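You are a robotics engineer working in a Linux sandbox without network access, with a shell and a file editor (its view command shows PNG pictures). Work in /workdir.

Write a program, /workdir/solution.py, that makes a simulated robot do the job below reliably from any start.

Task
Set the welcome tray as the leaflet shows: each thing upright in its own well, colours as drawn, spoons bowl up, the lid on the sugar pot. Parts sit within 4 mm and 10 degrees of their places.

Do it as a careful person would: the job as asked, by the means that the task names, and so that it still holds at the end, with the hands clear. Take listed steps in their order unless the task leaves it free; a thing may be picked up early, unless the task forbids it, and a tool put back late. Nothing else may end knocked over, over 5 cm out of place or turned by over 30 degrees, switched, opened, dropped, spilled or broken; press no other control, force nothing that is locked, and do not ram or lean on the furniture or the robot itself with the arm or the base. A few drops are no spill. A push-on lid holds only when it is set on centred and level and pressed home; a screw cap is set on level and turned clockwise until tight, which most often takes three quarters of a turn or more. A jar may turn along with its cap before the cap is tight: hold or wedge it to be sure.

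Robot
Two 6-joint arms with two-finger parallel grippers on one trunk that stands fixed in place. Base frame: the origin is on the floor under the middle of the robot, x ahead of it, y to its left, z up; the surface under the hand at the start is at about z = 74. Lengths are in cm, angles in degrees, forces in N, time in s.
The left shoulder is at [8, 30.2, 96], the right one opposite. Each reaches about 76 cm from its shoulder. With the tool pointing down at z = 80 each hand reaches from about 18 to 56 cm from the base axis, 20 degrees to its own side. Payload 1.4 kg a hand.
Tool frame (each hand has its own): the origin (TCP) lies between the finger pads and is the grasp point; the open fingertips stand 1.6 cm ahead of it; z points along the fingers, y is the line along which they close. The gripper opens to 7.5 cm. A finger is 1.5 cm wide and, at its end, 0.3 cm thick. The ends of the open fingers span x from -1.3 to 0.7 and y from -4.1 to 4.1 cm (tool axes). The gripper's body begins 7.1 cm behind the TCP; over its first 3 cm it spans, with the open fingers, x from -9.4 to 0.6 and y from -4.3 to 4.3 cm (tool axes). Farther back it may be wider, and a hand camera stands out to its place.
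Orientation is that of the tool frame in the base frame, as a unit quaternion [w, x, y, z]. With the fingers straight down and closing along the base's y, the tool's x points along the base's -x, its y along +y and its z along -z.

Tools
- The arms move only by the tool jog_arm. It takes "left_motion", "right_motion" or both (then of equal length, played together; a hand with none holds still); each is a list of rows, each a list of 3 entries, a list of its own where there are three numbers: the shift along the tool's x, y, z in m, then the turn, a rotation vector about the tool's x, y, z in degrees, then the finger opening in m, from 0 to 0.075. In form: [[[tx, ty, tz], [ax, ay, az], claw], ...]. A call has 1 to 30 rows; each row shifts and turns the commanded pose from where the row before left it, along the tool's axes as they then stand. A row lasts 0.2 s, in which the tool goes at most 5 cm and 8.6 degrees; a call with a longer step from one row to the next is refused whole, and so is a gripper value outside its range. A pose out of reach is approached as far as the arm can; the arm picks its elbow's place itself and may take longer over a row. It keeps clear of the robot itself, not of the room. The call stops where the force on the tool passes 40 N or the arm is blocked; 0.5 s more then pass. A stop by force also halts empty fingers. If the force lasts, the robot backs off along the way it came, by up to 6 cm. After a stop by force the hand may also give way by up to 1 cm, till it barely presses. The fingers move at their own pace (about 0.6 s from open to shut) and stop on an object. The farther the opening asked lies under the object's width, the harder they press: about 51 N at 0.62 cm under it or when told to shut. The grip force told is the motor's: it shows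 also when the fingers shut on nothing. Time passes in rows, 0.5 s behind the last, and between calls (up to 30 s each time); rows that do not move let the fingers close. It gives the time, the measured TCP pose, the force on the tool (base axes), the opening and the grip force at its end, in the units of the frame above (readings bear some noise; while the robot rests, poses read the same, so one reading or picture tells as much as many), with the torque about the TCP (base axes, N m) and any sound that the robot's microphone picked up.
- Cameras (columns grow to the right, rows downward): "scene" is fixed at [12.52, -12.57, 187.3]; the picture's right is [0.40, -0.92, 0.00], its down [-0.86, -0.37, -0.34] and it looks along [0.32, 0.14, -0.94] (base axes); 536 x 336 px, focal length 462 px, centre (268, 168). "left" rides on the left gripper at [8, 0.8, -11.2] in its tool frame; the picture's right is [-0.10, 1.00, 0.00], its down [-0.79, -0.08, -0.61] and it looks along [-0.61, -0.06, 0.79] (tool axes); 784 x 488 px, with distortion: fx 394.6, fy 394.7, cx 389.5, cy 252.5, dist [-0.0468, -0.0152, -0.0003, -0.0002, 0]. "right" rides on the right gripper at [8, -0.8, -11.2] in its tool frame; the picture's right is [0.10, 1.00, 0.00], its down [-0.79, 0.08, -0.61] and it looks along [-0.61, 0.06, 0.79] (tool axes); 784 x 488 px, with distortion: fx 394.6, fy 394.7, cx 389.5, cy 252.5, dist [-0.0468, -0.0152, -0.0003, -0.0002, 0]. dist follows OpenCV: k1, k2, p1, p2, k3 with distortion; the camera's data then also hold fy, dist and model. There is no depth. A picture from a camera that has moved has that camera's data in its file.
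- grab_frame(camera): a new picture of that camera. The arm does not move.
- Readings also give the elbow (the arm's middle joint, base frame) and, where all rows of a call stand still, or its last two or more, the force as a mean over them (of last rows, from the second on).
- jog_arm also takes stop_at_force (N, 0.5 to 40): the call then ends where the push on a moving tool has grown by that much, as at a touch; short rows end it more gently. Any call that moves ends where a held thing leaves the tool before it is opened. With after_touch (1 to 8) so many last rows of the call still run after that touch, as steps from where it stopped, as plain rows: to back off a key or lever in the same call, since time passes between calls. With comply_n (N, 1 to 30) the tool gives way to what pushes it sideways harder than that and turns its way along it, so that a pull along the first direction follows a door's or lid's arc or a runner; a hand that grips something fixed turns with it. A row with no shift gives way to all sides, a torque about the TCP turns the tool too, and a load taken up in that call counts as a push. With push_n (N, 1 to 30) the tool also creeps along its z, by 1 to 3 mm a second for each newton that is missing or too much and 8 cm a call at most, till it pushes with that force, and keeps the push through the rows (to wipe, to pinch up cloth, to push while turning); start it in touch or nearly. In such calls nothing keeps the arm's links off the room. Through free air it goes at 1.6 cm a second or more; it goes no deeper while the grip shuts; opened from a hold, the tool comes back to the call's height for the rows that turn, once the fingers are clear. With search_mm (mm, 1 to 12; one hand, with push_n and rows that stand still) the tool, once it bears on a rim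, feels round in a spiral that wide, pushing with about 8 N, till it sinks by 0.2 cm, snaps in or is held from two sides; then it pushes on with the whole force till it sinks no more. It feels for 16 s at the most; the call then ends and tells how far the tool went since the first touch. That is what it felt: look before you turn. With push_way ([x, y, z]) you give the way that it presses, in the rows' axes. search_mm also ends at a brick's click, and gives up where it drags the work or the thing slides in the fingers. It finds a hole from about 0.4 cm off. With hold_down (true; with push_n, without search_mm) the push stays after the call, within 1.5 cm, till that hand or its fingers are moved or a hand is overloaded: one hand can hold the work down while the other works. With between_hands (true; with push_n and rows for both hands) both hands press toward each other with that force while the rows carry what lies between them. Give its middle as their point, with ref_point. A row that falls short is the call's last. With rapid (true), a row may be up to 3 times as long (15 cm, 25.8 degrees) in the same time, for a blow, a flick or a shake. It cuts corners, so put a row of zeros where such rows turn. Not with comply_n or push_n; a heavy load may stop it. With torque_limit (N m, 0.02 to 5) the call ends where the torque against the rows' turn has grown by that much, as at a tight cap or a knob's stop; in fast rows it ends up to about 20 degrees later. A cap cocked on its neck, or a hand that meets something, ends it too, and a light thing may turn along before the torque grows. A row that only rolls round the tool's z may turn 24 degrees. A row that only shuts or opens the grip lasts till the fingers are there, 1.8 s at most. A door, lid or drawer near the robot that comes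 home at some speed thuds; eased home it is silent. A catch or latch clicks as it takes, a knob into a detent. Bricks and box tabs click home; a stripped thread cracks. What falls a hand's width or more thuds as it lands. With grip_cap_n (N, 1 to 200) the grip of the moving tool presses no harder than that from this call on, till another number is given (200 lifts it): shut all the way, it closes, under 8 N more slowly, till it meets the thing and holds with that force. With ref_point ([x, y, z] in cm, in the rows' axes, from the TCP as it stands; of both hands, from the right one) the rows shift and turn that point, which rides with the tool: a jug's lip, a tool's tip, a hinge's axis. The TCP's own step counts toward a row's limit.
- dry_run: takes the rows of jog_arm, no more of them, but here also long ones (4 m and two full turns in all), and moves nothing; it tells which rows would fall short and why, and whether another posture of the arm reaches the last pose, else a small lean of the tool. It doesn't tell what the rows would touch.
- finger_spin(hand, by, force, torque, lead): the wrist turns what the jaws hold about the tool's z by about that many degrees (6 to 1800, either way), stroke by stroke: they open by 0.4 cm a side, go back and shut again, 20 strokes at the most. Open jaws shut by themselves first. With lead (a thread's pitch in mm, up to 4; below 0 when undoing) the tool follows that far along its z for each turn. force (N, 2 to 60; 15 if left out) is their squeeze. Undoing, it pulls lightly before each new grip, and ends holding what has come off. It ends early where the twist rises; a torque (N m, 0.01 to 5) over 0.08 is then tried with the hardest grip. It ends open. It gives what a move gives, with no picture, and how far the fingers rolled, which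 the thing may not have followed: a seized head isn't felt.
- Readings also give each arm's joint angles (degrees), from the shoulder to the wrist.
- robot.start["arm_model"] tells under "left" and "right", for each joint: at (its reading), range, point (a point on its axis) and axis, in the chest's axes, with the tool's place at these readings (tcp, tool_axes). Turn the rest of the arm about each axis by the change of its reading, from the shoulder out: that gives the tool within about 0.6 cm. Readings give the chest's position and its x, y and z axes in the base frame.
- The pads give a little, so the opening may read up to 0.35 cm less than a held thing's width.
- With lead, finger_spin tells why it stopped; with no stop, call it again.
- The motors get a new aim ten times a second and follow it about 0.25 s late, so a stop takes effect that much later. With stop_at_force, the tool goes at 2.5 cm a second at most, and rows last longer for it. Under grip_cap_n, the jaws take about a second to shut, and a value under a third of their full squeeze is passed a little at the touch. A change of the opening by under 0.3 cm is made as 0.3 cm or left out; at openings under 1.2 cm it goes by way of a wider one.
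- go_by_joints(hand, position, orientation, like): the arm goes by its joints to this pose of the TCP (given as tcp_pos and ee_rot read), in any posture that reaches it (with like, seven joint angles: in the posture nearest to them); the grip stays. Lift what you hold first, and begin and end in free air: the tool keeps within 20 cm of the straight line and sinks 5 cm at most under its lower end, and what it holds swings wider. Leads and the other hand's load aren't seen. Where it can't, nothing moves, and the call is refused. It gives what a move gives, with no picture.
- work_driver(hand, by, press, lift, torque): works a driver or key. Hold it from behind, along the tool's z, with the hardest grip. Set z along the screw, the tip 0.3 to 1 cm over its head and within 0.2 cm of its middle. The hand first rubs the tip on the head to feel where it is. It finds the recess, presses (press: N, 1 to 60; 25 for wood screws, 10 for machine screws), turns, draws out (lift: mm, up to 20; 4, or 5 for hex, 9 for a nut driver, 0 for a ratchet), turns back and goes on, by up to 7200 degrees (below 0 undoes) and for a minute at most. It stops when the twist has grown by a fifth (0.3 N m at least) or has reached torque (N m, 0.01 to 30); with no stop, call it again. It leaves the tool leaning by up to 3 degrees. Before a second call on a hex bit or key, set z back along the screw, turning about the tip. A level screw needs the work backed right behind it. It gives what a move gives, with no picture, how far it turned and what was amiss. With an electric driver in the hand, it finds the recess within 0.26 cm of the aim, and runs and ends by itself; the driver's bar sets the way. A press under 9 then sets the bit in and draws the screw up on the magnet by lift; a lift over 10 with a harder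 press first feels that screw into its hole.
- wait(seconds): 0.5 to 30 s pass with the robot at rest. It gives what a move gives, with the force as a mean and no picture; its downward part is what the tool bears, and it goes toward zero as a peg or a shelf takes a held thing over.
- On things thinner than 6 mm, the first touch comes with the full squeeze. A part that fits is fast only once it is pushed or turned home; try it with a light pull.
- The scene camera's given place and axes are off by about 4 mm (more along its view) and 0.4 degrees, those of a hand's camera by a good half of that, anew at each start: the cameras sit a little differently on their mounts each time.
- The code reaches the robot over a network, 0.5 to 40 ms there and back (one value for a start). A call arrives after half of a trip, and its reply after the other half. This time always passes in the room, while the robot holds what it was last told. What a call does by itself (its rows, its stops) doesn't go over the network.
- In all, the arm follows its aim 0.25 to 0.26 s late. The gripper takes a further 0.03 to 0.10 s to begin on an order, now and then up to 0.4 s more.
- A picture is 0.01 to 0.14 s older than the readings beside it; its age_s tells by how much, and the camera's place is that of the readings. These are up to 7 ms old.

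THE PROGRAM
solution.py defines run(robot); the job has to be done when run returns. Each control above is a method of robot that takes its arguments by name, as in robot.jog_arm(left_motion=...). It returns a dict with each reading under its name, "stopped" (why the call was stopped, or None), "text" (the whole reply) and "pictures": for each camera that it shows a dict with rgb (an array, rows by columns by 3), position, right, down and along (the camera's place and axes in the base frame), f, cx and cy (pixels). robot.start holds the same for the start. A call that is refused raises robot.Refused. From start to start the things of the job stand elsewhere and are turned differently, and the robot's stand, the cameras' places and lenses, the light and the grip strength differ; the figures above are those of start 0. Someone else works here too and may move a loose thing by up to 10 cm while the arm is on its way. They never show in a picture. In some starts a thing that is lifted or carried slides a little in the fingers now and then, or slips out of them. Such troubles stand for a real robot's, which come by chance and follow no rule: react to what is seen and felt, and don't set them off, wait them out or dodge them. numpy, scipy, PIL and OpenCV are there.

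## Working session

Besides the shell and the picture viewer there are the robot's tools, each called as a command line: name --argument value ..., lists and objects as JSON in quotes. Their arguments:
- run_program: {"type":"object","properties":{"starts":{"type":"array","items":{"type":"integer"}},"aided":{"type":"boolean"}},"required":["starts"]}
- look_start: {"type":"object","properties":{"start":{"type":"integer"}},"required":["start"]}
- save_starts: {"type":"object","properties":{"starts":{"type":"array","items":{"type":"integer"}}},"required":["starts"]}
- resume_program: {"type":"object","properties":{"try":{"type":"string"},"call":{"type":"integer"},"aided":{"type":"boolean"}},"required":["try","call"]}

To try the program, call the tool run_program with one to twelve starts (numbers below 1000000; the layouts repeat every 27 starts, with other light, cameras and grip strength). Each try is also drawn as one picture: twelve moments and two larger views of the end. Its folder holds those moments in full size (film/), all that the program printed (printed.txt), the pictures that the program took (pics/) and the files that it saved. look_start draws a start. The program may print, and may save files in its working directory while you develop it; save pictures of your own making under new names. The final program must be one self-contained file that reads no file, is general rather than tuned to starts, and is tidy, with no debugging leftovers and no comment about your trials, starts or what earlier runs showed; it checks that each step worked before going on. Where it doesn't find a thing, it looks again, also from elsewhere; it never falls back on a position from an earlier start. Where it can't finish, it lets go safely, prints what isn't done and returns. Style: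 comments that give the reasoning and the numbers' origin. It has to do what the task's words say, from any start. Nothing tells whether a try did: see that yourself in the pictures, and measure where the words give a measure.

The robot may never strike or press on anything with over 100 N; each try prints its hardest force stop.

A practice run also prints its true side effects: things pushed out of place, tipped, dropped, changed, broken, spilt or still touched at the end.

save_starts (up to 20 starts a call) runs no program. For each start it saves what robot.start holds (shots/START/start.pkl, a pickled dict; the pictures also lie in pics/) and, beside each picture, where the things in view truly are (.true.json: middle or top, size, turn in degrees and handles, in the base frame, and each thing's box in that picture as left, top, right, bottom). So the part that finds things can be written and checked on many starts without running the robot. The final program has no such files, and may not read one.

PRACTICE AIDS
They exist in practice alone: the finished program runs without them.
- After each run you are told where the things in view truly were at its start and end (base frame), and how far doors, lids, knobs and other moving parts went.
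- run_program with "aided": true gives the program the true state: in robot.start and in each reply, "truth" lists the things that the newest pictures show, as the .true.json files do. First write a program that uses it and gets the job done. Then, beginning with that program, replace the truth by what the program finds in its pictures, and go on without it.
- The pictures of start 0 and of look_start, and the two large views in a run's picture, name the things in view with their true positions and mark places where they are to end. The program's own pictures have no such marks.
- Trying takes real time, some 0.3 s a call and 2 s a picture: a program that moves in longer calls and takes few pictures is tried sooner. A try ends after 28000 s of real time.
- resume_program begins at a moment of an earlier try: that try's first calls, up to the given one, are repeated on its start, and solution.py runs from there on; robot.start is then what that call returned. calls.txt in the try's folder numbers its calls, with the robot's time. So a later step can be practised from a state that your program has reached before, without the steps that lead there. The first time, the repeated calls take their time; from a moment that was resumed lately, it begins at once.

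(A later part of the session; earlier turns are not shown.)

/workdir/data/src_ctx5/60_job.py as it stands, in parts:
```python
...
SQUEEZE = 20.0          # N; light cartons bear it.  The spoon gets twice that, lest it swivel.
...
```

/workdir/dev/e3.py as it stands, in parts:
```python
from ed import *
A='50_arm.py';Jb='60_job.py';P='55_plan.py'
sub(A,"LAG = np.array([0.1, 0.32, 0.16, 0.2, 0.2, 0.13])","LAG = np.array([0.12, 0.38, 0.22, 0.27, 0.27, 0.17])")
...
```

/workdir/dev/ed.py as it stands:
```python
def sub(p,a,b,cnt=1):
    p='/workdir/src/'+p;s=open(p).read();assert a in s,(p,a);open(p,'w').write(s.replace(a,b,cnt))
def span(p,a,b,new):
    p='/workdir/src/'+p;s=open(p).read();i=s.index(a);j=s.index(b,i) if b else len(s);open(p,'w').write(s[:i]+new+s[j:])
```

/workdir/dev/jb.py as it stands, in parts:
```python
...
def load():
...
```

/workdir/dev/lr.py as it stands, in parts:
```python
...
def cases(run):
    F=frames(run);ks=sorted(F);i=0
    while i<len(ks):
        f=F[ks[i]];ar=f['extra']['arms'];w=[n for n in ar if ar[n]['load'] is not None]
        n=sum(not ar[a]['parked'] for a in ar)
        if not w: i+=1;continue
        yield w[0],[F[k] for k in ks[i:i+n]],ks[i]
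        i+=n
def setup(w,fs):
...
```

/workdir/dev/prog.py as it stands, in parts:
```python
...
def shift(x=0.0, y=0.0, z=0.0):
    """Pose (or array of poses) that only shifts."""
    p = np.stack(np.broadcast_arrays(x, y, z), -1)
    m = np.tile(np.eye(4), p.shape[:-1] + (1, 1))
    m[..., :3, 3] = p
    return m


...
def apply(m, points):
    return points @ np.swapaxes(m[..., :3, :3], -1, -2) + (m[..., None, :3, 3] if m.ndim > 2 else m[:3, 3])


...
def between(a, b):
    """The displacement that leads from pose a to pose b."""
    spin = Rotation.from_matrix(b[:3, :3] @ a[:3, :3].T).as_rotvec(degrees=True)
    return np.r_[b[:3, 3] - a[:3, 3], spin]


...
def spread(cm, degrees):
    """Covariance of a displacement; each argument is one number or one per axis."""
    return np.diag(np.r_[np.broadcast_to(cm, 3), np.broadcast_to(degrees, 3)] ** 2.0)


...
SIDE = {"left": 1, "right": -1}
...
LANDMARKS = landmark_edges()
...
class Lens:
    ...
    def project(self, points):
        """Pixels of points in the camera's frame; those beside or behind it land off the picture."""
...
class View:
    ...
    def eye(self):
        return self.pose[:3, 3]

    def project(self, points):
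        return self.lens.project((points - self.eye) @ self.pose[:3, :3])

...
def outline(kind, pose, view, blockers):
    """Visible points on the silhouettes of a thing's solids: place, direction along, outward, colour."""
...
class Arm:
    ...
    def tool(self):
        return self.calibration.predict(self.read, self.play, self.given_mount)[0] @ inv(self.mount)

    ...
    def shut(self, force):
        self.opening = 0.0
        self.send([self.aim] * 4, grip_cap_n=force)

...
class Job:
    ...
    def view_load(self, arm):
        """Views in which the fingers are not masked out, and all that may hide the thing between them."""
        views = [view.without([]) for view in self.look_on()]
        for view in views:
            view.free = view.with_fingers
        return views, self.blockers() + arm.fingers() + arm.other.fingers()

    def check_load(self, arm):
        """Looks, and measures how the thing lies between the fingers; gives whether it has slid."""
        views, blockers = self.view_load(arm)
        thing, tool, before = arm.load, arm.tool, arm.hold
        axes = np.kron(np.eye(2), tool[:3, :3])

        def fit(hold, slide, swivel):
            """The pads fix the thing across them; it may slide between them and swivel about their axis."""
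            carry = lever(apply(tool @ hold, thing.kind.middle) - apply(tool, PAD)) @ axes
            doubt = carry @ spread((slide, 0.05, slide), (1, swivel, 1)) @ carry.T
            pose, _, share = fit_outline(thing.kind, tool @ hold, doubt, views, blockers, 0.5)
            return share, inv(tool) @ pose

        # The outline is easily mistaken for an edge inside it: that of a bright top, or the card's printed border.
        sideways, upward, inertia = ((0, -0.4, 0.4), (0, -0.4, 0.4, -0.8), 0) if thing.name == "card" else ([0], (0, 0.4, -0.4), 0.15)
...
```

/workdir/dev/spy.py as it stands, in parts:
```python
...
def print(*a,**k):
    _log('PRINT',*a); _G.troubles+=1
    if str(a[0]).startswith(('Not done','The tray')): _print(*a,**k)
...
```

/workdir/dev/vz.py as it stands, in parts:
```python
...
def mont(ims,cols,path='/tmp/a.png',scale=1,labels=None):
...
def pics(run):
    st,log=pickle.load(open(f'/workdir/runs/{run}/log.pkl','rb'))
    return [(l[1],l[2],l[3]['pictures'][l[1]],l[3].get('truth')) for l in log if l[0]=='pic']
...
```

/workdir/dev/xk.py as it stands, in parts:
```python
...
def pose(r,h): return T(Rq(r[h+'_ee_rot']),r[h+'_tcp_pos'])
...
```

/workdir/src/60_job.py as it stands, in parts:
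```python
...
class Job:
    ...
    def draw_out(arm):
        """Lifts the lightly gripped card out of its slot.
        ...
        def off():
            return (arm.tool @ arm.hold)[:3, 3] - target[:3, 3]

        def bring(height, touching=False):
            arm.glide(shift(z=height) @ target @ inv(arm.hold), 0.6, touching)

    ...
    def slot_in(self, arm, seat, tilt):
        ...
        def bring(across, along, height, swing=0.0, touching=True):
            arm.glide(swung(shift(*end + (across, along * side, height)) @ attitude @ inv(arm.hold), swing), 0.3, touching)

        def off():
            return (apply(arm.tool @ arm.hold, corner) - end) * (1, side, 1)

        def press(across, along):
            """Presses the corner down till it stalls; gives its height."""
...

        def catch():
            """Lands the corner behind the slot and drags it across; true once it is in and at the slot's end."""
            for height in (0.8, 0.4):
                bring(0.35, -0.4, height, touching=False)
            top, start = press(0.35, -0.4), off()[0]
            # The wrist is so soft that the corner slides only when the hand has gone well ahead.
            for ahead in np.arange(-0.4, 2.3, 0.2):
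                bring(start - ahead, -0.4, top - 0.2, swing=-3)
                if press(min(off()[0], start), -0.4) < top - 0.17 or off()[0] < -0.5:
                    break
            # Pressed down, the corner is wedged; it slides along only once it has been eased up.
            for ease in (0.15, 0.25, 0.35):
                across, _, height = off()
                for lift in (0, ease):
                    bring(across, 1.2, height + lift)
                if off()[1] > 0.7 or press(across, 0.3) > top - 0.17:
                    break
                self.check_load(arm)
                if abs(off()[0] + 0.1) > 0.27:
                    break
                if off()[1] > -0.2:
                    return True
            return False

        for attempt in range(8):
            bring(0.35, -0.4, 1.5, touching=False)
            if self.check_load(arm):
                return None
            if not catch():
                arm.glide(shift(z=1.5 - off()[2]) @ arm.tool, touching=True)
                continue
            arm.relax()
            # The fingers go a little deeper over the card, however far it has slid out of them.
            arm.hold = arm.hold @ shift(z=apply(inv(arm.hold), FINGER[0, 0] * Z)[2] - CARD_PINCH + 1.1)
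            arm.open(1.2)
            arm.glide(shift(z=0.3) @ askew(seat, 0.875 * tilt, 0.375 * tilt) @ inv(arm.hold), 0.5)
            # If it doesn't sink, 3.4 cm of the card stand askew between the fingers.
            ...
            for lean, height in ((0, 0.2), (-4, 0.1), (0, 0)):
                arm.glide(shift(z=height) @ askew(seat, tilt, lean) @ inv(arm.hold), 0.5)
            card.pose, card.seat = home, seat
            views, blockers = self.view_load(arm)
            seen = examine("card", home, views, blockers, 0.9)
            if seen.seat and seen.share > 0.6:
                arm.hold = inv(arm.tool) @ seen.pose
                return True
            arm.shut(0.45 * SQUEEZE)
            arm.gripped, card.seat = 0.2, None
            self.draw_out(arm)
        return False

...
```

```bash
cd /workdir/dev; cat > cl.py <<'E'
# cl.py RUN [pics...]: replay of check_load for the card; overlays for the given first pics
import sys,numpy as np,cv2,vz
import prog as P
from lr import *
run=sys.argv[1];want=[int(a) for a in sys.argv[2:]];ims=[];lab=[]
for w,fs,k in cases(run):
    J,a=setup(w,fs)
    if a.load.name!='card' or a.width>.3 or (want and k not in want): continue
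    s=P.SIDE[a.name];cn=lambda:P.apply(a.tool@a.hold,np.array([-.1,4.5*s,0]))-(10.25,2+4.5*s,77.4)
    b=cn();J.check_load(a)
    print(k,len(fs),b,'->',cn(),f's{a.load.share:.2f}','hold',P.apply(a.hold,np.array([[0,0,10.],[0,0,0]]))[:,1],P.between(np.eye(4),a.load.pose)[3:])
    if want:
        V,bl=J.view_load(a)
        for v in V:
          for marks in(1,0):
            c=P.apply(a.load.pose,np.array([0,0,4.]));u=v.project(c);n=480;R=6.5*v.lens.focal[0]/((c-v.eye)@v.pose[:3,2]);kk=n/2/R;o=np.array([n/2,n/2])
            im=cv2.warpAffine(v.rgb,np.array([[kk,0,o[0]-kk*u[0]],[0,kk,o[1]-kk*u[1]]]),(n,n),flags=cv2.INTER_CUBIC)
            im=np.clip((im/255.)**.6*255,0,255).astype(np.uint8)
            if marks:
                for p in (v.project(P.outline(a.load.kind,a.load.pose,v,bl)[0])-u)*kk+o: cv2.circle(im,tuple(int(round(x)) for x in p),1,(255,0,255),-1)
                L=P.LANDMARKS[P.LANDMARKS[:,9]==0,:3]
                for p in (v.project(L)-u)*kk+o: cv2.circle(im,tuple(int(round(x)) for x in p),1,(0,255,255),-1)
            ims.append(im[::-1,::-1]);lab.append(str(k))
if ims: vz.mont(ims,4,labels=lab)
E
export OMP_NUM_THREADS=1; python cl.py 036_start17 81 85; grep -n '"card"' ../src/25_kinds.py; grep -n "card" ../src/22_colours.py
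```

```text
81 2 [ 0.38 -0.   -0.46] -> [ 0.27 -0.11 -0.5 ] s0.95 hold [-0.01  0.25] [  7.15 -18.97  -1.16]
85 2 [ 0.28 -0.11 -0.55] -> [ 0.23 -0.15 -0.49] s0.94 hold [-0.    0.25] [  6.5  -19.38  -1.14]
90:    "card": Kind([block((-0.1, 0.1), (-4.5, 4.5), (0, 10.5), "paper")], rests=[ON_FACE], symmetry=1,
```

View /tmp/a.png

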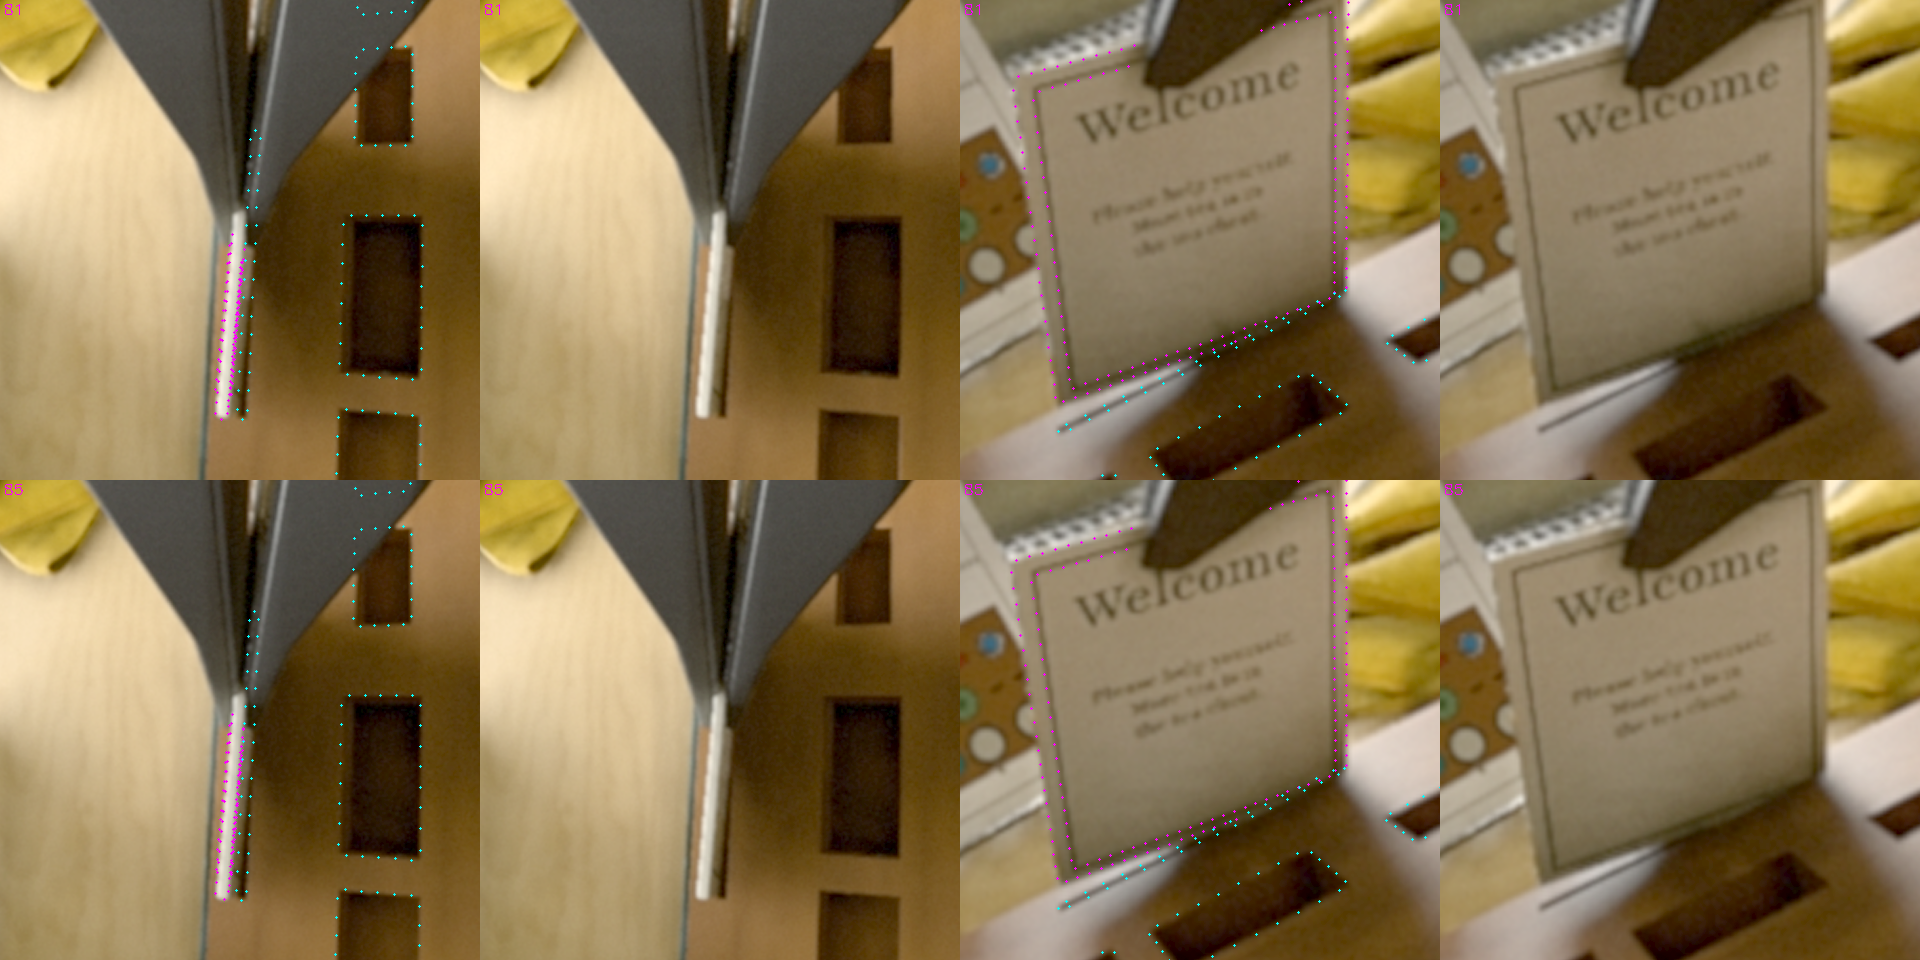

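```bash
cd /workdir/dev; cat ed.py; cat > /tmp/e1.py <<'E'
from ed import *
sub('60_job.py','''            doubt = carry @ spread((slide, 0.05, slide), (1, swivel, 1)) @ carry.T
''','''            doubt = carry @ spread((slide, 0.05 * give, slide), (give, swivel, give)) @ carry.T
''')
sub('60_job.py','''        axes = np.kron(np.eye(2), tool[:3, :3])

        def fit(hold''','''        axes, give = np.kron(np.eye(2), tool[:3, :3]), 0.03 if thing.name == "card" else 1

        def fit(hold''')
E
PYTHONPATH=.:$PYTHONPATH python /tmp/e1.py; python build.py rec spy; cat > cl2.py <<'E'
# cl2.py RUN...: replay with the hold set back into the pads' plane
import sys,numpy as np
import prog as P
from lr import *
for run in sys.argv[1:]:
  print(run)
  for w,fs,k in cases(run):
    J,a=setup(w,fs)
    if a.load.name!='card' or a.width>.3: continue
    s=P.SIDE[a.name];cn=lambda:P.apply(a.tool@a.hold,np.array([-.1,4.5*s,0]))-(10.25,2+4.5*s,77.4)
    b=cn()
    if b[2]>.45: continue
    h=a.hold.copy();n=h[:3,0];t=np.array([0,np.sign(n[1]),0]);c=P.apply(h,np.array([0,0,10.]))
    R=P.Rotation.align_vectors([t],[n])[0].as_matrix();M=np.eye(4);M[:3,:3]=R
    a.hold=P.shift(c[0],0,c[2])@M@P.shift(*-c)@h
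    J.check_load(a)
    print(k,len(fs),b,'->',cn(),f's{a.load.share:.2f}','hold',P.apply(a.hold,np.array([[0,0,10.],[0,0,0]]))[:,1],P.between(np.eye(4),a.load.pose)[3:],'roll',np.sign(n[1]))
E
export OMP_NUM_THREADS=1; python cl2.py 036_start17 035_start7 035_start12 035_start24 035_start17
```

```text
def sub(p,a,b,cnt=1):
    p='/workdir/src/'+p;s=open(p).read();assert a in s,(p,a);open(p,'w').write(s.replace(a,b,cnt))
def span(p,a,b,new):
    p='/workdir/src/'+p;s=open(p).read();i=s.index(a);j=s.index(b,i) if b else len(s);open(p,'w').write(s[:i]+new+s[j:])
036_start17
31 2 [ 0.01  0.1  -0.33] -> [-0.09  0.1  -0.26] s0.74 hold [-0. -0.] [  7.04 -25.74  -1.63] roll -1.0
59 2 [ 0.36  0.02 -0.48] -> [-0.   -0.04 -0.36] s0.83 hold [-0. -0.] [  6.59 -17.68  -0.49] roll 1.0
65 2 [ 0.29 -0.01 -0.58] -> [-0.05 -0.03 -0.39] s0.89 hold [-0. -0.] [  6.14 -18.13  -0.97] roll 1.0
69 2 [ 0.37 -0.   -0.51] -> [ 0.   -0.02 -0.37] s0.85 hold [-0. -0.] [  6.85 -17.89  -0.78] roll 1.0
75 2 [ 0.32 -0.02 -0.56] -> [-0.03 -0.02 -0.39] s0.92 hold [-0. -0.] [  6.46 -18.2   -1.16] roll 1.0
81 2 [ 0.38 -0.   -0.46] -> [ 0.05 -0.02 -0.6 ] s0.83 hold [-0. -0.] [  7.51 -17.49  -0.8 ] roll 1.0
85 2 [ 0.28 -0.11 -0.55] -> [ 0.02 -0.06 -0.61] s0.87 hold [-0. -0.] [  6.94 -17.96  -0.96] roll 1.0
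89 2 [ 0.31 -0.13 -0.52] -> [ 0.08 -0.1  -0.58] s0.84 hold [-0. -0.] [  6.81 -18.28  -1.13] roll 1.0
93 2 [ 0.26 -0.15 -0.64] -> [ 0.   -0.07 -0.6 ] s0.87 hold [-0. -0.] [  7.31 -18.06  -0.9 ] roll 1.0
97 2 [ 0.34 -0.16 -0.66] -> [ 0.07 -0.1  -0.67] s0.88 hold [-0. -0.] [  6.85 -17.98  -0.55] roll 1.0
103 2 [ 0.33 -0.16 -0.55] -> [-0.02 -0.18 -0.35] s0.85 hold [-0. -0.] [  6.56 -18.12  -0.64] roll 1.0
107 2 [ 0.26 -0.14 -0.57] -> [-0.07 -0.15 -0.35] s0.89 hold [-0. -0.] [  6.83 -18.23  -1.25] roll 1.0
113 2 [ 0.32 -0.03 -0.58] -> [-0.01 -0.08 -0.42] s0.79 hold [-0. -0.] [  6.53 -16.38  -0.51] roll 1.0
117 2 [ 0.35 -0.03 -0.64] -> [ 0.24 -0.01 -1.14] s0.83 hold [-0. -0.] [  6.79 -16.89  -0.97] roll 1.0
121 2 [ 0.29 -0.05 -0.6 ] -> [-0.06 -0.09 -0.43] s0.90 hold [-0. -0.] [  6.68 -16.51  -0.74] roll 1.0
125 2 [ 0.22 -0.08 -0.46] -> [-0.08 -0.11 -0.28] s0.91 hold [-0. -0.] [  6.72 -16.72  -0.51] roll 1.0
129 2 [ 0.28 -0.05 -0.58] -> [-0.06 -0.08 -0.43] s0.91 hold [-0. -0.] [  6.82 -16.47  -0.5 ] roll 1.0
137 2 [ 0.3  -0.08 -0.45] -> [-0.04 -0.12 -0.32] s0.91 hold [-0. -0.] [  6.96 -15.84  -0.78] roll 1.0
141 2 [ 0.31 -0.07 -0.65] -> [ 0.17  0.02 -1.14] s0.89 hold [0. 0.] [  6.94 -15.82  -1.01] roll 1.0
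147 2 [ 0.23 -0.01 -0.63] -> [-0.03 -0.04 -0.46] s0.87 hold [-0. -0.] [  6.56 -15.77  -0.32] roll 1.0
151 2 [ 0.26 -0.05 -0.55] -> [ 0.14  0.03 -0.99] s0.85 hold [-0. -0.] [  6.95 -15.78  -0.58] roll 1.0
155 2 [ 0.27 -0.02 -0.64] -> [ 0.16  0.05 -1.13] s0.88 hold [-0. -0.] [  6.61 -16.23  -0.68] roll 1.0
165 2 [ 0.13 -0.12 -0.42] -> [-0.02 -0.03 -0.85] s0.88 hold [-0. -0.] [  7.36 -14.87  -0.74] roll 1.0
035_start7
31 2 [ 0.16  0.52 -0.81] -> [ 0.25  0.52 -1.15] s0.56 hold [0. 0.] [  7.77 -13.86  -0.84] roll -1.0
33 2 [ 0.02 -0.01 -0.61] -> [ 0.12 -0.07 -0.68] s0.53 hold [0. 0.] [  6.9  -14.01  -1.01] roll -1.0
43 2 [-0.06  0.11 -0.86] -> [-0.18 -0.01 -0.58] s0.87 hold [0. 0.] [ 7.35 -8.9  -0.74] roll 1.0
035_start12
31 2 [ 0.06  0.12 -1.  ] -> [ 0.14  0.13 -1.27] s0.70 hold [0. 0.] [ 6.91 -8.9   0.26] roll -1.0
41 2 [ 0.08  0.15 -0.77] -> [ 0.12  0.12 -0.88] s0.56 hold [0. 0.] [ 6.71 -9.63 -0.44] roll -1.0
035_start24
035_start17
61 2 [ 0.01  0.   -0.26] -> [-0.05  0.01 -0.28] s0.78 hold [-0. -0.] [  6.97 -25.47  -1.39] roll -1.0
```

```bash
cd /workdir/dev; for r in 035_start7 035_start12 035_start17 035_start24; do python cs.py $r | grep PUT | cut -c1-520; done
```

```text
   109 PUT 1.6 lean 18: [s0.84 dz0.07] see(0.29,0.24,1.15) 0.28/-0.28 0.32/-0.28 -0.07/-0.50 0.01/-0.88 0.06/-0.90 0.16/-0.80 0.10/-0.82 0.20/-0.93 [s0.77 dz-0.26] see(0.02,0.44,-0.57) -0.06/-0.54 -0.01/-0.47 0.04/-0.62 [s0.76 dz0.1] see(0.04,-0.01,-0.72) F F F F
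   167 PUT 1.6 lean 12: [s0.91 dz0.06] see(0.56,0.43,1.49) 0.41/-0.14 0.44/-0.12 -0.17/-0.16 -0.10/-0.77 -0.00/-0.89 0.05/-0.82 0.09/-0.71 -0.04/-0.85 [s0.91 dz-0.11] see(-0.06,-0.00,-0.76) F F F F
   109 PUT 1.6 lean 12: [s0.87 dz-0.56] see(0.43,0.53,2.02) 0.61/-0.13 0.62/-0.12 0.26/-0.19 0.20/-0.16 -0.19/-0.43 0.02/-0.92 0.03/-0.98 0.06/-0.90 0.01/-0.93 0.04/-1.01 [s0.82 dz-0.2] see(-0.03,0.12,-0.81) F F F F
   166 PUT 1.6 lean 12: [s0.89 dz-0.06] see(0.21,0.50,1.43) 0.52/0.04 0.49/0.01 0.18/0.04 -0.08/-0.64 -0.05/-0.79 0.02/-0.72 0.01/-0.72 0.05/-0.79 [s0.84 dz0.13] see(-0.04,0.19,-0.92) F F F F
   365 PUT 1.6 lean 34: [s0.86 dz-0.2] see(0.27,0.48,1.49) 0.50/0.05 0.51/0.06 0.34/0.10 0.53/0.04 -0.15/-0.13 0.02/-0.35 0.04/-0.36 0.12/-0.29 0.08/-0.18 0.07/-0.21 [s0.84 dz0.02] see(-0.02,-0.00,-0.31) F F F F
```

```bash
cd /workdir/dev; cat > /tmp/e1.py <<'E'
from ed import *
span('60_job.py','''        def catch():''','''        for attempt in range(8):
            bring(0.35, -0.4, 1.5''','''        def catch(most):
            """Lands the corner behind the slot and drags it across; true once it is in and at the slot's end."""
            for height in (0.8, 0.4):
                bring(0.35, -0.4, height, touching=False)
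            top, start = press(0.35, -0.4), off()[0]
            # The wrist is so soft that the corner slides only when the hand has gone well ahead.
            for ahead in np.arange(-0.4, most, 0.2):
                bring(start - ahead, -0.4, top - 0.2, swing=-3)
                if press(min(off()[0], start), -0.4) < top - 0.17 or off()[0] < -0.6:
                    break
            # If it has stayed where it was, it may have landed in the slot; the slot's end will tell.
            # Pressed down, the corner is wedged; it slides along only once it has been eased up.
            for ease in (0.15, 0.25, 0.35):
                across, _, height = off()
                for lift in (0, ease):
                    bring(across, 1.2, height + lift)
                if off()[1] > 0.7 or press(across, 0.3) > max(top - 0.17, -0.3):
                    break
                self.check_load(arm)
                if abs(off()[0]) > 0.5:
                    break
                if off()[1] > -0.2:
                    return True
            return False

''')
sub('60_job.py','if not catch():','if not catch(0.7 + 0.2 * attempt):')
sub('60_job.py','''            arm.shut(0.45 * SQUEEZE)
            arm.gripped, card.seat = 0.2, None
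            self.draw_out(arm)''','''            arm.shut(0.45 * SQUEEZE)
            arm.gripped, card.seat = 0.2, None
            self.draw_out(arm)''')
E
PYTHONPATH=.:$PYTHONPATH python /tmp/e1.py; python build.py rec spy xc; sed -n 200,366p ../src/40_things.py; sed -n 55,102p ../src/25_kinds.py
```

```text
    return pose @ shift(*kind.middle) @ turn(Y, 180) @ shift(*-kind.middle)


def lid_contrast(pose, views):
    """At how many more places round a lying jar its lid is brighter than its foot than the other way round."""
    ring = turn(Z, np.arange(0, 360, 10))[:, :3, 0] * 2
    ends = apply(pose, np.array([ring + 3.95 * Z, ring + 0.45 * Z]))
    votes = 0
    for view in views:
        pixels = view.project(ends)
        seen = (angle_between(ring @ pose[:3, :3].T, view.eye - ends[0]) < 60) & (lookup(view.codes, pixels) != BLANK).all(0)
        lid, foot = lookup(view.rgb.max(-1), pixels).astype(float)
        votes += np.sign(lid - foot)[seen].sum()
    return votes


def seats_near(name, point, reach):
    return [seat for seat, (pose, _) in SEATS.items() if sort_of(seat) == name and np.linalg.norm(pose[:2, 3] - point[:2]) < reach]


def examine(name, guess, views, blockers, reach=0.5, known=False):
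    """The thing as the views show it near a guess, with how well its outline and its colours fit."""
    kind = KINDS[name]
    thing = Thing(name, guess)
    if name == "cup":
        thing.pose = best_heading(kind, measure(kind, guess, views, blockers, reach)[0], views, known)
    thing.pose, thing.share = measure(kind, thing.pose, views, blockers, reach)
    if "jam" in name and thing.pose[2, 2] < 0.7 and lid_contrast(thing.pose, views) < 0:
        thing.pose, thing.share = measure(kind, end_for_end(kind, thing.pose), views, blockers, reach)
    for seat in seats_near(name, guess[:3, 3], 1.8) if guess[2, 2] > 0.9 else ():
        heading = np.degrees(np.arctan2(*(inv(SEATS[seat][0]) @ thing.pose)[1::-1, 0]))
        if kind.symmetry and name != "cup":
            heading = 180 * round(heading / 180) * kind.stands
        # The play of a well is 1 mm; a flat thing leans in its slot, by 3.3 degrees or so.
        carry = lever(kind.middle)
        doubt = carry @ spread(0.12, (1.2, 1.2, 3) if kind.stands else 3) @ carry.T
        starts = SEATS[seat][0] @ turn(Y, np.array([0] if kind.stands else [0, 3.3, -3.3])) @ turn(Z, heading)
        pose, _, share = max((fit_outline(kind, start, doubt, views, blockers, 0.4) for start in starts), key=lambda fit: fit[2])
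        # A thing that is caught on the rim is higher by half the well's depth, or both leans and is higher.
        off = thing.centre - apply(pose, kind.middle)
        alike = np.linalg.norm(off[:2]) < 0.5 and off[2] < (0.35 if angle_between(thing.pose[:3, 2], Z) < 8 else 0.1)
        if share > thing.share - 0.12 or alike or not (kind.stands or thing.share > 0.75):
            thing.pose, thing.share, thing.seat = pose, share, seat
    (thing.evidence,), (thing.shown,) = support(kind, thing.pose[None], views, SKIN)
    return thing


def reconsider(thing, views, blockers):
    """A round thing that doesn't plainly stand, in whichever way of lying fits clearly better.

    Colours hardly tell a squat thing's ends from its sides, so all attitudes are tried on its outline.
    """
    kind = thing.kind
    if kind.symmetry or thing.seat or (thing.pose[2, 2] > 0.7 and thing.share > 0.55):
        return thing

    def merit(other):
        # Things stand more often than they lie, and seldom on their heads.
        return other.share + other.colour / 2 + np.interp(other.pose[2, 2], (-1, 0, 1), (-0.25, 0, 0.05)) + 0.05 * (other is thing)

    attitudes = [np.eye(4), *turn(Z, np.arange(0, 360, 30)) @ kind.rests[1], *kind.rests[2:]]
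    guesses = lowered(kind, shift(*thing.centre) @ attitudes @ shift(*-kind.middle))
    fits = [fit_outline(kind, guess, RESTING, views, blockers, 0.6) for guess in guesses]
    fits = fits[:1] + sorted(fits[1:], key=lambda fit: -fit[2])[:4]
    others = [examine(thing.name, pose, views, blockers) for pose, _, share in fits if share > 0.45]
    return max([thing, *others], key=merit)


def identify(name, spot, views, blockers, rng):
    """The likeliest pose of a named thing near a spot, as a Thing with its merit; None if it isn't there."""
    kind = KINDS[name]
    poses = search_pose(kind, spot, views, rng)
    total, area = support(kind, poses, views, SKIN)
    guesses = list(poses[(total > 0.8 * total.max()) & (total > 0.15 * (area + 5))])
    best = None
    for guess in guesses + [SEATS[seat][0] for seat in seats_near(name, spot, 4)]:
        thing = examine(name, guess, views, blockers)
        # Things stand far more often than they lie, and lie far more often than they stand on their heads.
        thing.merit = thing.evidence / len(views) * (0.5 + thing.share) * np.interp(thing.pose[2, 2], (-1, 0, 0.8), (0.75, 0.92, 1))
        if inside(thing.centre, TABLE) and thing.colour > 0.1 and thing.share > 0.25 and (not best or thing.merit > best.merit):
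            best = thing
    return best


class Thing:
    def __init__(self, name, pose, seat=None):
        self.name, self.kind, self.pose = name, KINDS[name], pose
        self.seat = seat                  # the well or slot in which it stands
        self.doubted = False              # whether it has had to be looked at from elsewhere
        self.share = 0.0                  # of its outline that lies on edges
        self.evidence = self.shown = 0.0  # for its colours, and the area that they were seen on

    @property
    def colour(self):
        return self.evidence / (self.shown + 4)

    @property
    def centre(self):
        return apply(self.pose, self.kind.middle)

    def blockers(self, grow=0.1):
        return [(solid, self.pose, grow) for solid in self.kind.solids]

    def prisms(self):
        """For each solid the circle or the rectangle round its plan, whichever is smaller."""
        for solid in self.kind.solids:
            corners = apply(self.pose, solid.corners)
            plan, top = corners[:, :2].astype(np.float32), corners[:, 2].max()
            middle, radius = cv2.minEnclosingCircle(plan)
            centre, (a, b), heading = cv2.minAreaRect(plan)
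            yield (*middle, 0, 0, 0, radius, top) if np.pi * radius ** 2 < a * b else (*centre, heading, a / 2, b / 2, 0, top)


def find_things(missing, views, known, rng):
    """Looks in the views for the named things, apart from the known ones; gives those it finds."""
    missing, found = list(missing), []
    xs, ys = (np.arange(low, high, 0.6) for low, high in TABLE)
    voxels = grid(xs, ys, (0.7, 1.9, 3.1, 4.3))
    voxels[:, 2] += ground_height(voxels, TOPS)
    pixels = [view.project(voxels).astype(np.float32) for view in views]
    for _ in range(3):
        others = [b for thing in known + found for b in thing.blockers(0.15)]
        rest = [view.without(others) for view in views]
        codes = np.array([lookup(view.codes, p) for view, p in zip(rest, pixels)])
        sightings = (codes != BLANK).sum(0)
        spots = []
        for name in dict.fromkeys(missing):
            colours = np.unique(KINDS[name].colours[:8])
            # A point inside a thing shows one of its colours in every picture.
            heat = (EVIDENCE[colours].max(0)[codes].sum(0) / (sightings + 1)).reshape(len(xs), len(ys), -1)
            heat = cv2.GaussianBlur(np.maximum(heat, 0).sum(-1).astype(np.float32), None, 1.3)
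            peaks = np.argwhere((heat == cv2.dilate(heat, np.ones((7, 7)))) & (heat > 0.12))
            peaks = sorted(peaks, key=lambda p: -heat[tuple(p)])[:missing.count(name) + 3]
            spots += [(name, np.array([xs[i], ys[j], MAT_Z + 2])) for i, j in peaks]
        offers = []
        for name, spot in spots:
            shown = best_views(rest, spot, 3, 6)
            offers.append(identify(name, spot, shown, others + FIXED, rng) if len(shown) >= 2 else None)
        # Of the offers for one place the one that explains most wins; of the places, the clearest.
        winners = []
        for thing in sorted(filter(None, offers), key=lambda t: -t.merit):
            if not any(overlap(thing, other) for other in known + found + winners):
                winners.append(thing)
        before = len(found)
        for thing in sorted(winners, key=lambda t: -t.colour * t.share):
            if thing.name in missing:
                found.append(thing)
                missing.remove(thing.name)
        if not missing or len(found) == before:
            break
    for k, thing in enumerate(found):
        others = [b for other in known + found if other is not thing for b in other.blockers()]
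        shown = best_views([view.without(others) for view in views], thing.centre, thing.kind.size, 6)
        if shown:
            found[k] = reconsider(examine(thing.name, thing.pose, shown, others + FIXED), shown, others + FIXED)
    return found


def overlap(a, b):
    """Whether two things reach into each other by more than the pictures' errors explain."""
    if np.linalg.norm(a.centre - b.centre) > a.kind.size + b.kind.size:
        return False
    for first, second in ((a, b), (b, a)):
        points = apply(inv(second.pose) @ first.pose, np.vstack([first.kind.bumpers, first.kind.middle]))
        if (second.kind.hull.depth(points) > 0.5).any():
            return True
    return False


def jar(colour):
    return Kind([lathe([(1.8, 0), (1.97, 0.2), (1.97, 3.3), (1.8, 3.5)], colour + " jam"),
                 lathe([(2.0, 3.5), (2.0, 4.3), (1.9, 4.4)], colour)], rests=[ON_FACE], lines=[rim(1.9, 4.4, colour)])


def capsule(colour):
    return Kind([lathe([(1.25, 0), (1.42, 0.17), (1.55, 2.88)], colour), lathe([(1.8, 2.88), (1.8, 3.0)], colour)],
                rests=[turn(Y, 84), ON_HEAD])


def rim(radius, height, colour):
    return lathe([(radius, height + 0.03), (radius, height + 0.04)], colour)


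def oval(half_x, half_y, low, high, colour):
    a, b = np.radians(grid(np.arange(0, 360, 30), np.arange(-90, 91, 22.5))).T
    return Solid(np.c_[half_x * np.cos(b) * np.cos(a), half_y * np.cos(b) * np.sin(a),
                       (low + high + (high - low) * np.sin(b)) / 2], colour)


def slab(corners, thickness, colour):
    """A plate with these (x, z) corners."""
    return Solid([(x, side * thickness / 2, z) for x, z in corners for side in (1, -1)], colour)


HANDLE = Kind([slab(corners, 0.55, "white") for corners in (
    [(2.85, 4.3), (2.85, 4.85), (4.4, 4.85), (4.4, 4.3)], [(4.4, 1.8), (4.4, 4.85), (4.95, 4.3), (4.95, 2.35)],
    [(2.85, 1.8), (2.85, 2.35), (4.4, 2.35), (4.4, 1.8)])])
KINDS = {
    **{colour + " tea": carton(2.2, 4.6, 6.4, colour, 4.95, 0.85) for colour in ("blue", "green", "yellow")},
    "shortbread": carton(1.6, 3.0, 7.6, "red", 6.35, 0.58),
    "milk": Kind([lathe([(1.9, 0), (2.1, 0.25), (2.1, 5.9), (1.8, 6.9), (1.3, 7.6)], "white"),
                  lathe([(1.42, 8.05), (1.42, 9.1), (1.35, 9.2)], "sky")], rests=[ON_FACE]),
    "card": Kind([block((-0.1, 0.1), (-4.5, 4.5), (0, 10.5), "paper")], rests=[ON_FACE], symmetry=1,
                 lines=[block((0.13 * side, 0.14 * side), (-4.1, 4.1), (0.4, 10.1), "paper") for side in (1, -1)]),
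    **{colour + " jam": jar(colour) for colour in ("red", "orange", "purple")},
    "pot": Kind([lathe([(2.4, 0), (2.6, 0.2), (2.6, 3.9), (2.5, 4.0)], "celadon")],
                [("sugar", lambda x, y, z: (z > 3.9) & (np.hypot(x, y) < 2.2))], [ON_FACE], lines=[rim(2.2, 4.0, "celadon")]),
    "lid": Kind([lathe([(2.05, 0), (2.05, 0.7)], "celadon"), lathe([(2.6, 0.7), (2.6, 1.0), (0.7, 1.45)], "celadon"),
                 lathe([(0.65, 1.45), (0.65, 2.55), (0.5, 2.7)], "celadon")], rests=[turn(Y, 140)]),
    "spoon": Kind([block((-0.1, 0.1), (-0.4, 0.4), (0, 7.6), "steel"), oval(0.25, 1.1, 7.3, 10.7, "steel")],
                  rests=[ON_FACE], symmetry=1),
    **{colour + " capsule": capsule(colour) for colour in ("gold", "teal")},
    "cup": Kind([lathe([(2.65, 0), (2.85, 0.25), (2.85, 5.7), (2.8, 5.8)], "white"), *HANDLE.solids],
                rests=[turn(X, 90) @ turn(Z, a) for a in (-35, 90, 215)] + [ON_HEAD], symmetry=1, lines=[rim(2.62, 5.8, "white")]),
}
```

run_program --starts '[24,21,9]' --aided true

```text
start 24: the program ran to its end; ended at 441 s after 284 calls; force stops 0; side effects: none; picture: runs/037_start24/film.png
truly, at the start (base frame, cm): blue tea carton middle [64.5, 9.4, 78.4], turned 102.0 degrees; green tea carton middle [59.7, 21.6, 78.4], turned -82.0 degrees; yellow tea carton middle [60.8, 16.1, 78.4], turned -5.0 degrees; shortbread packet middle [51.8, 18.7, 79.0], turned 21.0 degrees; shortbread packet middle [36.5, -5.6, 79.0], turned -157.0 degrees; small milk bottle middle [54.6, 5.3, 79.8], turned 27.0 degrees; mini red jam jar middle [43.3, 11.3, 77.4], turned 108.0 degrees; mini orange jam jar middle [33.6, -13.3, 77.4], turned -136.0 degrees; mini purple jam jar middle [42.6, 21.9, 77.4], turned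 60.0 degrees; gold coffee capsule middle [53.1, 29.1, 75.6], turned -148.0 degrees; teal coffee capsule middle [33.0, -0.2, 76.7], turned 124.0 degrees; gold coffee capsule middle [35.3, 25.3, 76.7], turned -107.0 degrees; teal coffee capsule middle [36.5, 6.6, 76.7], turned -90.0 degrees; blue rimmed cup middle [31.4, -49.9, 77.9], turned -74.0 degrees; coffee spoon middle [62.4, -40.2, 80.9], turned -90.0 degrees; blue rimmed cup middle [37.6, -63.0, 77.3], turned -71.0 degrees
truly, at the end (base frame, cm): blue tea carton middle [64.5, 9.4, 78.4], turned 102.0 degrees; green tea carton middle [59.7, 21.6, 78.4], turned -82.0 degrees; yellow tea carton middle [60.8, 16.1, 78.4], turned -5.0 degrees; shortbread packet middle [51.8, 18.7, 79.0], turned 21.0 degrees; shortbread packet middle [36.5, -5.6, 79.0], turned -157.0 degrees; small milk bottle middle [54.6, 5.3, 79.8], turned 27.0 degrees; mini red jam jar middle [43.3, 11.3, 77.4], turned 108.0 degrees; mini orange jam jar middle [33.6, -13.3, 77.4], turned -136.0 degrees; mini purple jam jar middle [42.6, 21.9, 77.4], turned 60.0 degrees; gold coffee capsule middle [53.1, 29.1, 75.6], turned -148.0 degrees; teal coffee capsule middle [33.0, -0.2, 76.7], turned 124.0 degrees; gold coffee capsule middle [35.3, 25.3, 76.7], turned -107.0 degrees; teal coffee capsule middle [36.5, 6.6, 76.7], turned -90.0 degrees; blue rimmed cup middle [31.3, -50.0, 77.8], turned -74.0 degrees; blue rimmed cup middle [37.6, -63.0, 77.3], turned -71.0 degrees; welcome card middle [63.5, -15.4, 81.0], turned -90.0 degrees
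aborted

start 21: the program ran to its end; ended at 611 s after 367 calls; force stops 0; side effects: none; picture: runs/037_start21/film.png
truly, at the start (base frame, cm): blue tea carton middle [60.1, 14.5, 78.4], turned -5.0 degrees; green tea carton middle [61.9, 40.1, 75.1], turned -176.0 degrees; yellow tea carton middle [61.3, 30.0, 78.4], turned 132.0 degrees; shortbread packet middle [54.1, 34.7, 79.0], turned 157.0 degrees; shortbread packet middle [53.5, 24.4, 79.0], turned -90.0 degrees; small milk bottle middle [53.5, 17.0, 79.8], turned -90.0 degrees; mini red jam jar middle [35.8, 1.8, 77.4], turned -81.0 degrees; mini orange jam jar middle [46.2, 25.2, 77.4], turned 40.0 degrees; mini purple jam jar middle [45.6, 35.2, 77.4], turned -177.0 degrees; gold coffee capsule middle [35.9, 8.3, 76.7], turned 121.0 degrees; teal coffee capsule middle [34.8, -12.3, 76.7], turned 137.0 degrees; gold coffee capsule middle [36.5, 23.8, 76.7], turned -90.0 degrees; teal coffee capsule middle [38.6, 31.7, 76.7], turned -68.0 degrees; blue rimmed cup middle [33.5, -35.9, 78.1], turned -2.0 degrees; coffee spoon middle [62.4, -30.2, 80.9], turned -90.0 degrees; blue rimmed cup middle [41.0, -49.9, 78.1], turned 164.0 degrees
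truly, at the end (base frame, cm): blue tea carton middle [60.1, 14.5, 78.4], turned -5.0 degrees; green tea carton middle [61.9, 40.1, 75.1], turned -176.0 degrees; yellow tea carton middle [61.3, 30.0, 78.4], turned 132.0 degrees; shortbread packet middle [54.1, 34.7, 79.0], turned 157.0 degrees; shortbread packet middle [53.5, 24.4, 79.0], turned -90.0 degrees; small milk bottle middle [53.5, 17.0, 79.8], turned -90.0 degrees; mini red jam jar middle [35.8, 1.8, 77.4], turned -81.0 degrees; mini orange jam jar middle [46.2, 25.2, 77.4], turned 40.0 degrees; mini purple jam jar middle [45.6, 35.2, 77.4], turned -177.0 degrees; gold coffee capsule middle [35.9, 8.3, 76.7], turned 121.0 degrees; teal coffee capsule middle [34.8, -12.3, 76.7], turned 137.0 degrees; gold coffee capsule middle [36.5, 23.8, 76.7], turned -90.0 degrees; teal coffee capsule middle [38.6, 31.7, 76.7], turned -68.0 degrees; blue rimmed cup middle [33.5, -35.9, 78.1], turned -2.0 degrees; coffee spoon middle [62.4, -30.2, 80.9], turned -90.0 degrees; blue rimmed cup middle [41.0, -49.9, 78.1], turned 164.0 degrees
aborted

start 9: the program ran to its end; ended at 373 s after 230 calls; force stops 0; side effects: none; picture: runs/037_start9/film.png
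truly, at the start (base frame, cm): blue tea carton middle [62.8, 16.2, 78.4], turned 75.0 degrees; green tea carton middle [62.1, 30.4, 78.4], turned 45.0 degrees; yellow tea carton middle [62.2, 24.1, 78.4], turned 114.0 degrees; shortbread packet middle [46.1, 35.8, 74.8], turned -2.0 degrees; shortbread packet middle [39.8, 23.6, 79.0], turned 114.0 degrees; small milk bottle middle [56.1, 10.1, 79.8], turned 7.0 degrees; mini red jam jar middle [52.2, 19.0, 77.4], turned -82.0 degrees; mini orange jam jar middle [53.5, 26.6, 77.4], turned 64.0 degrees; mini purple jam jar middle [38.9, 17.3, 77.4], turned 84.0 degrees; gold coffee capsule middle [34.2, 27.7, 76.7], turned 112.0 degrees; teal coffee capsule middle [33.7, -2.9, 76.7], turned -47.0 degrees; gold coffee capsule middle [37.8, 4.8, 76.7], turned 44.0 degrees; teal coffee capsule middle [36.5, 11.6, 76.7], turned -90.0 degrees; blue rimmed cup middle [36.6, -42.0, 78.1], turned -57.0 degrees; coffee spoon middle [62.4, -35.2, 80.9], turned -90.0 degrees; blue rimmed cup middle [48.7, -54.1, 78.1], turned 87.0 degrees
truly, at the end (base frame, cm): blue tea carton middle [62.8, 16.2, 78.4], turned 75.0 degrees; green tea carton middle [62.1, 30.4, 78.4], turned 45.0 degrees; yellow tea carton middle [62.2, 24.1, 78.4], turned 114.0 degrees; shortbread packet middle [46.1, 35.8, 74.8], turned -2.0 degrees; shortbread packet middle [39.8, 23.6, 79.0], turned 114.0 degrees; small milk bottle middle [56.1, 10.1, 79.8], turned 7.0 degrees; mini red jam jar middle [52.2, 19.0, 77.4], turned -82.0 degrees; mini orange jam jar middle [53.5, 26.6, 77.4], turned 64.0 degrees; mini purple jam jar middle [38.9, 17.3, 77.4], turned 84.0 degrees; gold coffee capsule middle [34.2, 27.7, 76.7], turned 112.0 degrees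; teal coffee capsule middle [33.7, -2.9, 76.7], turned -47.0 degrees; gold coffee capsule middle [37.8, 4.8, 76.7], turned 44.0 degrees; teal coffee capsule middle [36.5, 11.6, 76.7], turned -90.0 degrees; blue rimmed cup middle [36.7, -42.0, 78.1], turned -57.0 degrees; coffee spoon middle [62.4, -35.2, 80.9], turned -90.0 degrees; blue rimmed cup middle [48.7, -54.1, 78.1], turned 87.0 degrees
aborted
```

```bash
cd /workdir/dev; for r in 24 21 9; do python cs.py $r | cut -c1-520; done
```

```text
88 PICK lean -15 [ -17. 62. -44. 48. -9. -106.] S9:0.57,12 0.8 0.8 0.8 0.9 0.9 0.8 0.9 1.0 0.9 0.9 1.1 0.9 1.0 1.0 1.1 1.2 1.1 1.2 1.2 1.5 1.4 1.6 1.5 1.6 1.6 1.6 1.9 1.8 1.7 1.8 2.3 2.2 2.4 2.9 3.5 S40:0.11,52
   139 PUT 1.6 lean 36: [s0.82 dz-0.13] see(0.04,0.35,1.20) 0.43/-0.32 0.49/-0.27 0.32/-0.32 0.58/-0.22 -0.08/-0.49 0.10/-0.59 0.14/-0.55 0.14/-0.40 0.12/-0.62 0.12/-0.63 [s0.84 dz-0.39] see(-0.09,-0.04,-0.25) F F F F
      slotfit [ 0.02 0.07 -0.11 0.18 3.93 -0.05] card s0.89
      DOWN True [ 0.02 0.07 -0.11]
      confirm card True card c0.18 s0.96 d0.18 [10.55 2.1 81.07]
175 PICK lean -15 [ 7. 61. -43. 51. 13. 96.] S9:0.49,11 0.8 0.8 0.8 0.9 0.9 1.0 0.9 0.9 0.9 0.9 1.0 1.2 1.1 1.1 1.1 1.2 1.2 1.1 1.2 1.3 1.6 1.6 1.6 1.7 1.9 2.1 2.1 2.8 2.6 2.6 3.0 S40:0.08,51
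   221 PUT 1.6 lean 22: [s0.56 dz0.63] see(1.97,0.63,1.93) 1.11/-0.17 1.13/-0.26 0.87/-0.18 1.48/-0.85 1.53/-1.28 1.68/-1.38 2.46/-0.79 2.53/-0.71 [s0.85 dz0.56] see(1.23,-0.03,1.01) 0.90/-0.04 0.90/-0.04 0.22/-0.19 0.75/-0.04 0.05/-0.26 0.48/-0.52 0.59/-0.52 0.60/-0.30 0.66/-0.16 0.72/-0.28 [s0.64 dz-0.59] see(0.53,-0.36,0.38) [s0.59 dz0.39] see(1.06,0.44,1.41) 0.72/0.17 -0.33/-0.05 0.11/-0.33 0.19/-0.39 0.21/-0.12 0.21/-0.05 0.32/-0.16 [s0.65 dz0.1] see(0.35,-0.27,-0.22) F F F F
      slotfit [ 0.01 -0.04 0.06 -0.2 3.69 -0.47] card s0.90
      DOWN True [ 0.01 -0.04 0.06]
      confirm card True card c0.19 s0.96 d0.06 [10.57 2. 81.05]

88 PICK lean 12 [ -15. 58. -41. 57. 17. -105.] S9:0.53,11 0.8 0.8 0.8 0.8 0.8 0.8 0.9 1.1 1.0 1.0 1.0 1.6 1.3 1.4 1.4 1.5 1.6 1.6 1.6 1.6 1.7 1.7 1.6 1.7 2.1 1.9 2.0 1.9 2.0 2.2 2.0 2.0 2.2 2.3 2.5 3.1 S40:0.09,51
   140 PUT 1.6 lean 32: [s0.72 dz-0.38] see(0.27,0.39,1.60) 0.42/0.31 0.20/0.41 0.47/0.31 -0.00/0.40 0.18/0.32 -0.34/0.19 -0.20/-0.07 -0.17/-0.05 -0.10/-0.06 -0.16/-0.04 [s0.74 dz-0.02] see(-0.11,-0.26,-0.02) F F F F
      slotfit [-0.05 0.07 -0.07 -0.01 4.13 0.9 ] card s0.86
      DOWN True [-0.05 0.07 -0.07]
      confirm card True card c0.26 s0.80 d0.05 [10.54 2.11 80.99]
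177 PICK lean -15 [ 18. 63. -44. 46. 8. 107.] S9:0.62,26 0.9 1.0 1.0 1.0 1.0 1.0 1.2 1.8 1.2 1.2 1.2 1.3 1.9 1.5 1.6 1.9 2.3 2.9 3.1 S40:0.07,52
   212 PUT 1.6 lean 24: [s0.59 dz-0.3] see(0.22,0.68,1.53) 1.15/1.21 1.04/1.07 0.53/0.97 0.41/0.90 [SLID s0.66 dz0.75] see(0.53,-0.35,0.32)
      DOWN None [ 0.64 -0.38 2.43]
   235 PUT 1.6 lean 24: [s0.64 dz0.28] see(0.30,0.29,0.84) 0.53/-0.23 0.64/-0.22 -0.03/-0.32 0.21/-0.29 -0.29/-0.33 -0.09/-0.36 -0.48/-0.32 -0.26/-0.41 -0.10/-0.30 -0.10/-0.32 [s0.71 dz-0.03] see(0.73,0.12,2.00) 0.52/-0.25 0.60/-0.29 -0.06/-0.32 0.21/-0.28 -0.23/-0.32 -0.08/-0.41 -0.37/-0.45 -0.15/-0.43 -0.51/-0.43 -0.30/-0.46 -0.32/-0.24 -0.26/-0.25 [s0.5 dz0.12] see(0.47,0.48,1.72) 0.54/-0.15 0.60/-0.17 0.09/-0.25 0.33/-0.22 -0.47/-0.28 -0.23/-0.27 -0.52/-0.25 -0.18/-0.28 -0.64/-0.21 -0.43/-0.27 -0.92/-0.23 -0.74
      DOWN None [ 0.73 -1.32 3.7 ]
   334 PUT 1.6 lean 22: [s0.78 dz0.1] see(0.22,0.89,1.23) 0.70/0.01 0.71/-0.02 0.03/-0.19 0.28/-0.15 -0.37/-0.48 0.19/-0.60 0.18/-0.44 0.15/-0.32 0.23/-0.40 [s0.66 dz-0.38] see(0.13,-0.09,-0.05) F F F F
      slotfit [ 0.01 -0.04 0.04 -0.27 3.77 -0.99] card s0.83
      DOWN True [ 0.01 -0.04 0.04]
      confirm card True card c0.23 s0.96 d0.02 [10.62 1.98 81.09]

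88 PICK lean 0 [ -17. 60. -44. 55. 5. -106.] S9:0.59,11 0.8 0.9 0.8 0.8 0.8 0.9 0.9 1.0 0.9 0.9 1.0 1.2 1.2 1.2 1.3 1.7 1.6 1.7 1.7 2.0 2.5 2.8 3.1 S40:0.12,50
   126 PUT 1.6 lean 32: [s0.69 dz-0.35] see(-0.09,0.49,1.30) 0.50/-0.34 0.51/-0.35 0.33/-0.42 0.25/-0.71 0.20/-0.83 0.19/-0.75 0.14/-0.62 0.15/-0.77 [s0.75 dz-0.4] see(0.02,-0.07,-0.37) F F F F
      slotfit [ 0.05 -0.06 0. -0.43 3.18 -0.11] card s0.84
      DOWN True [ 0.05 -0.06 0. ]
      confirm card True card c0.17 s0.77 d0.10 [10.51 2.03 81.08]
160 PICK lean -15 [ 12. 62. -45. 52. 11. 101.] S9:0.47,10 0.8 0.8 0.9 0.9 1.0 1.2 1.1 1.1 1.2 1.3 1.7 1.4 1.4 1.5 1.7 1.5 1.6 1.8 2.4 2.7 2.7 3.2 S40:0.12,50
   198 PUT 1.6 lean 20: [s0.77 dz-0.3] see(0.22,0.26,1.61) 0.37/0.21 0.01/0.20 -0.17/-0.39 -0.12/-0.39 -0.11/-0.28 -0.16/-0.13 -0.14/-0.39 -0.14/-0.38 [s0.71 dz-0.41] see(-0.20,-0.06,-0.00) F F F F
      slotfit [ 0.08 0.1 0.15 0.26 2.09 -0.09] card s0.79
      DOWN True [0.08 0.1 0.15]
      confirm card True card c0.16 s0.74 d0.09 [10.46 2.07 81.25]
```

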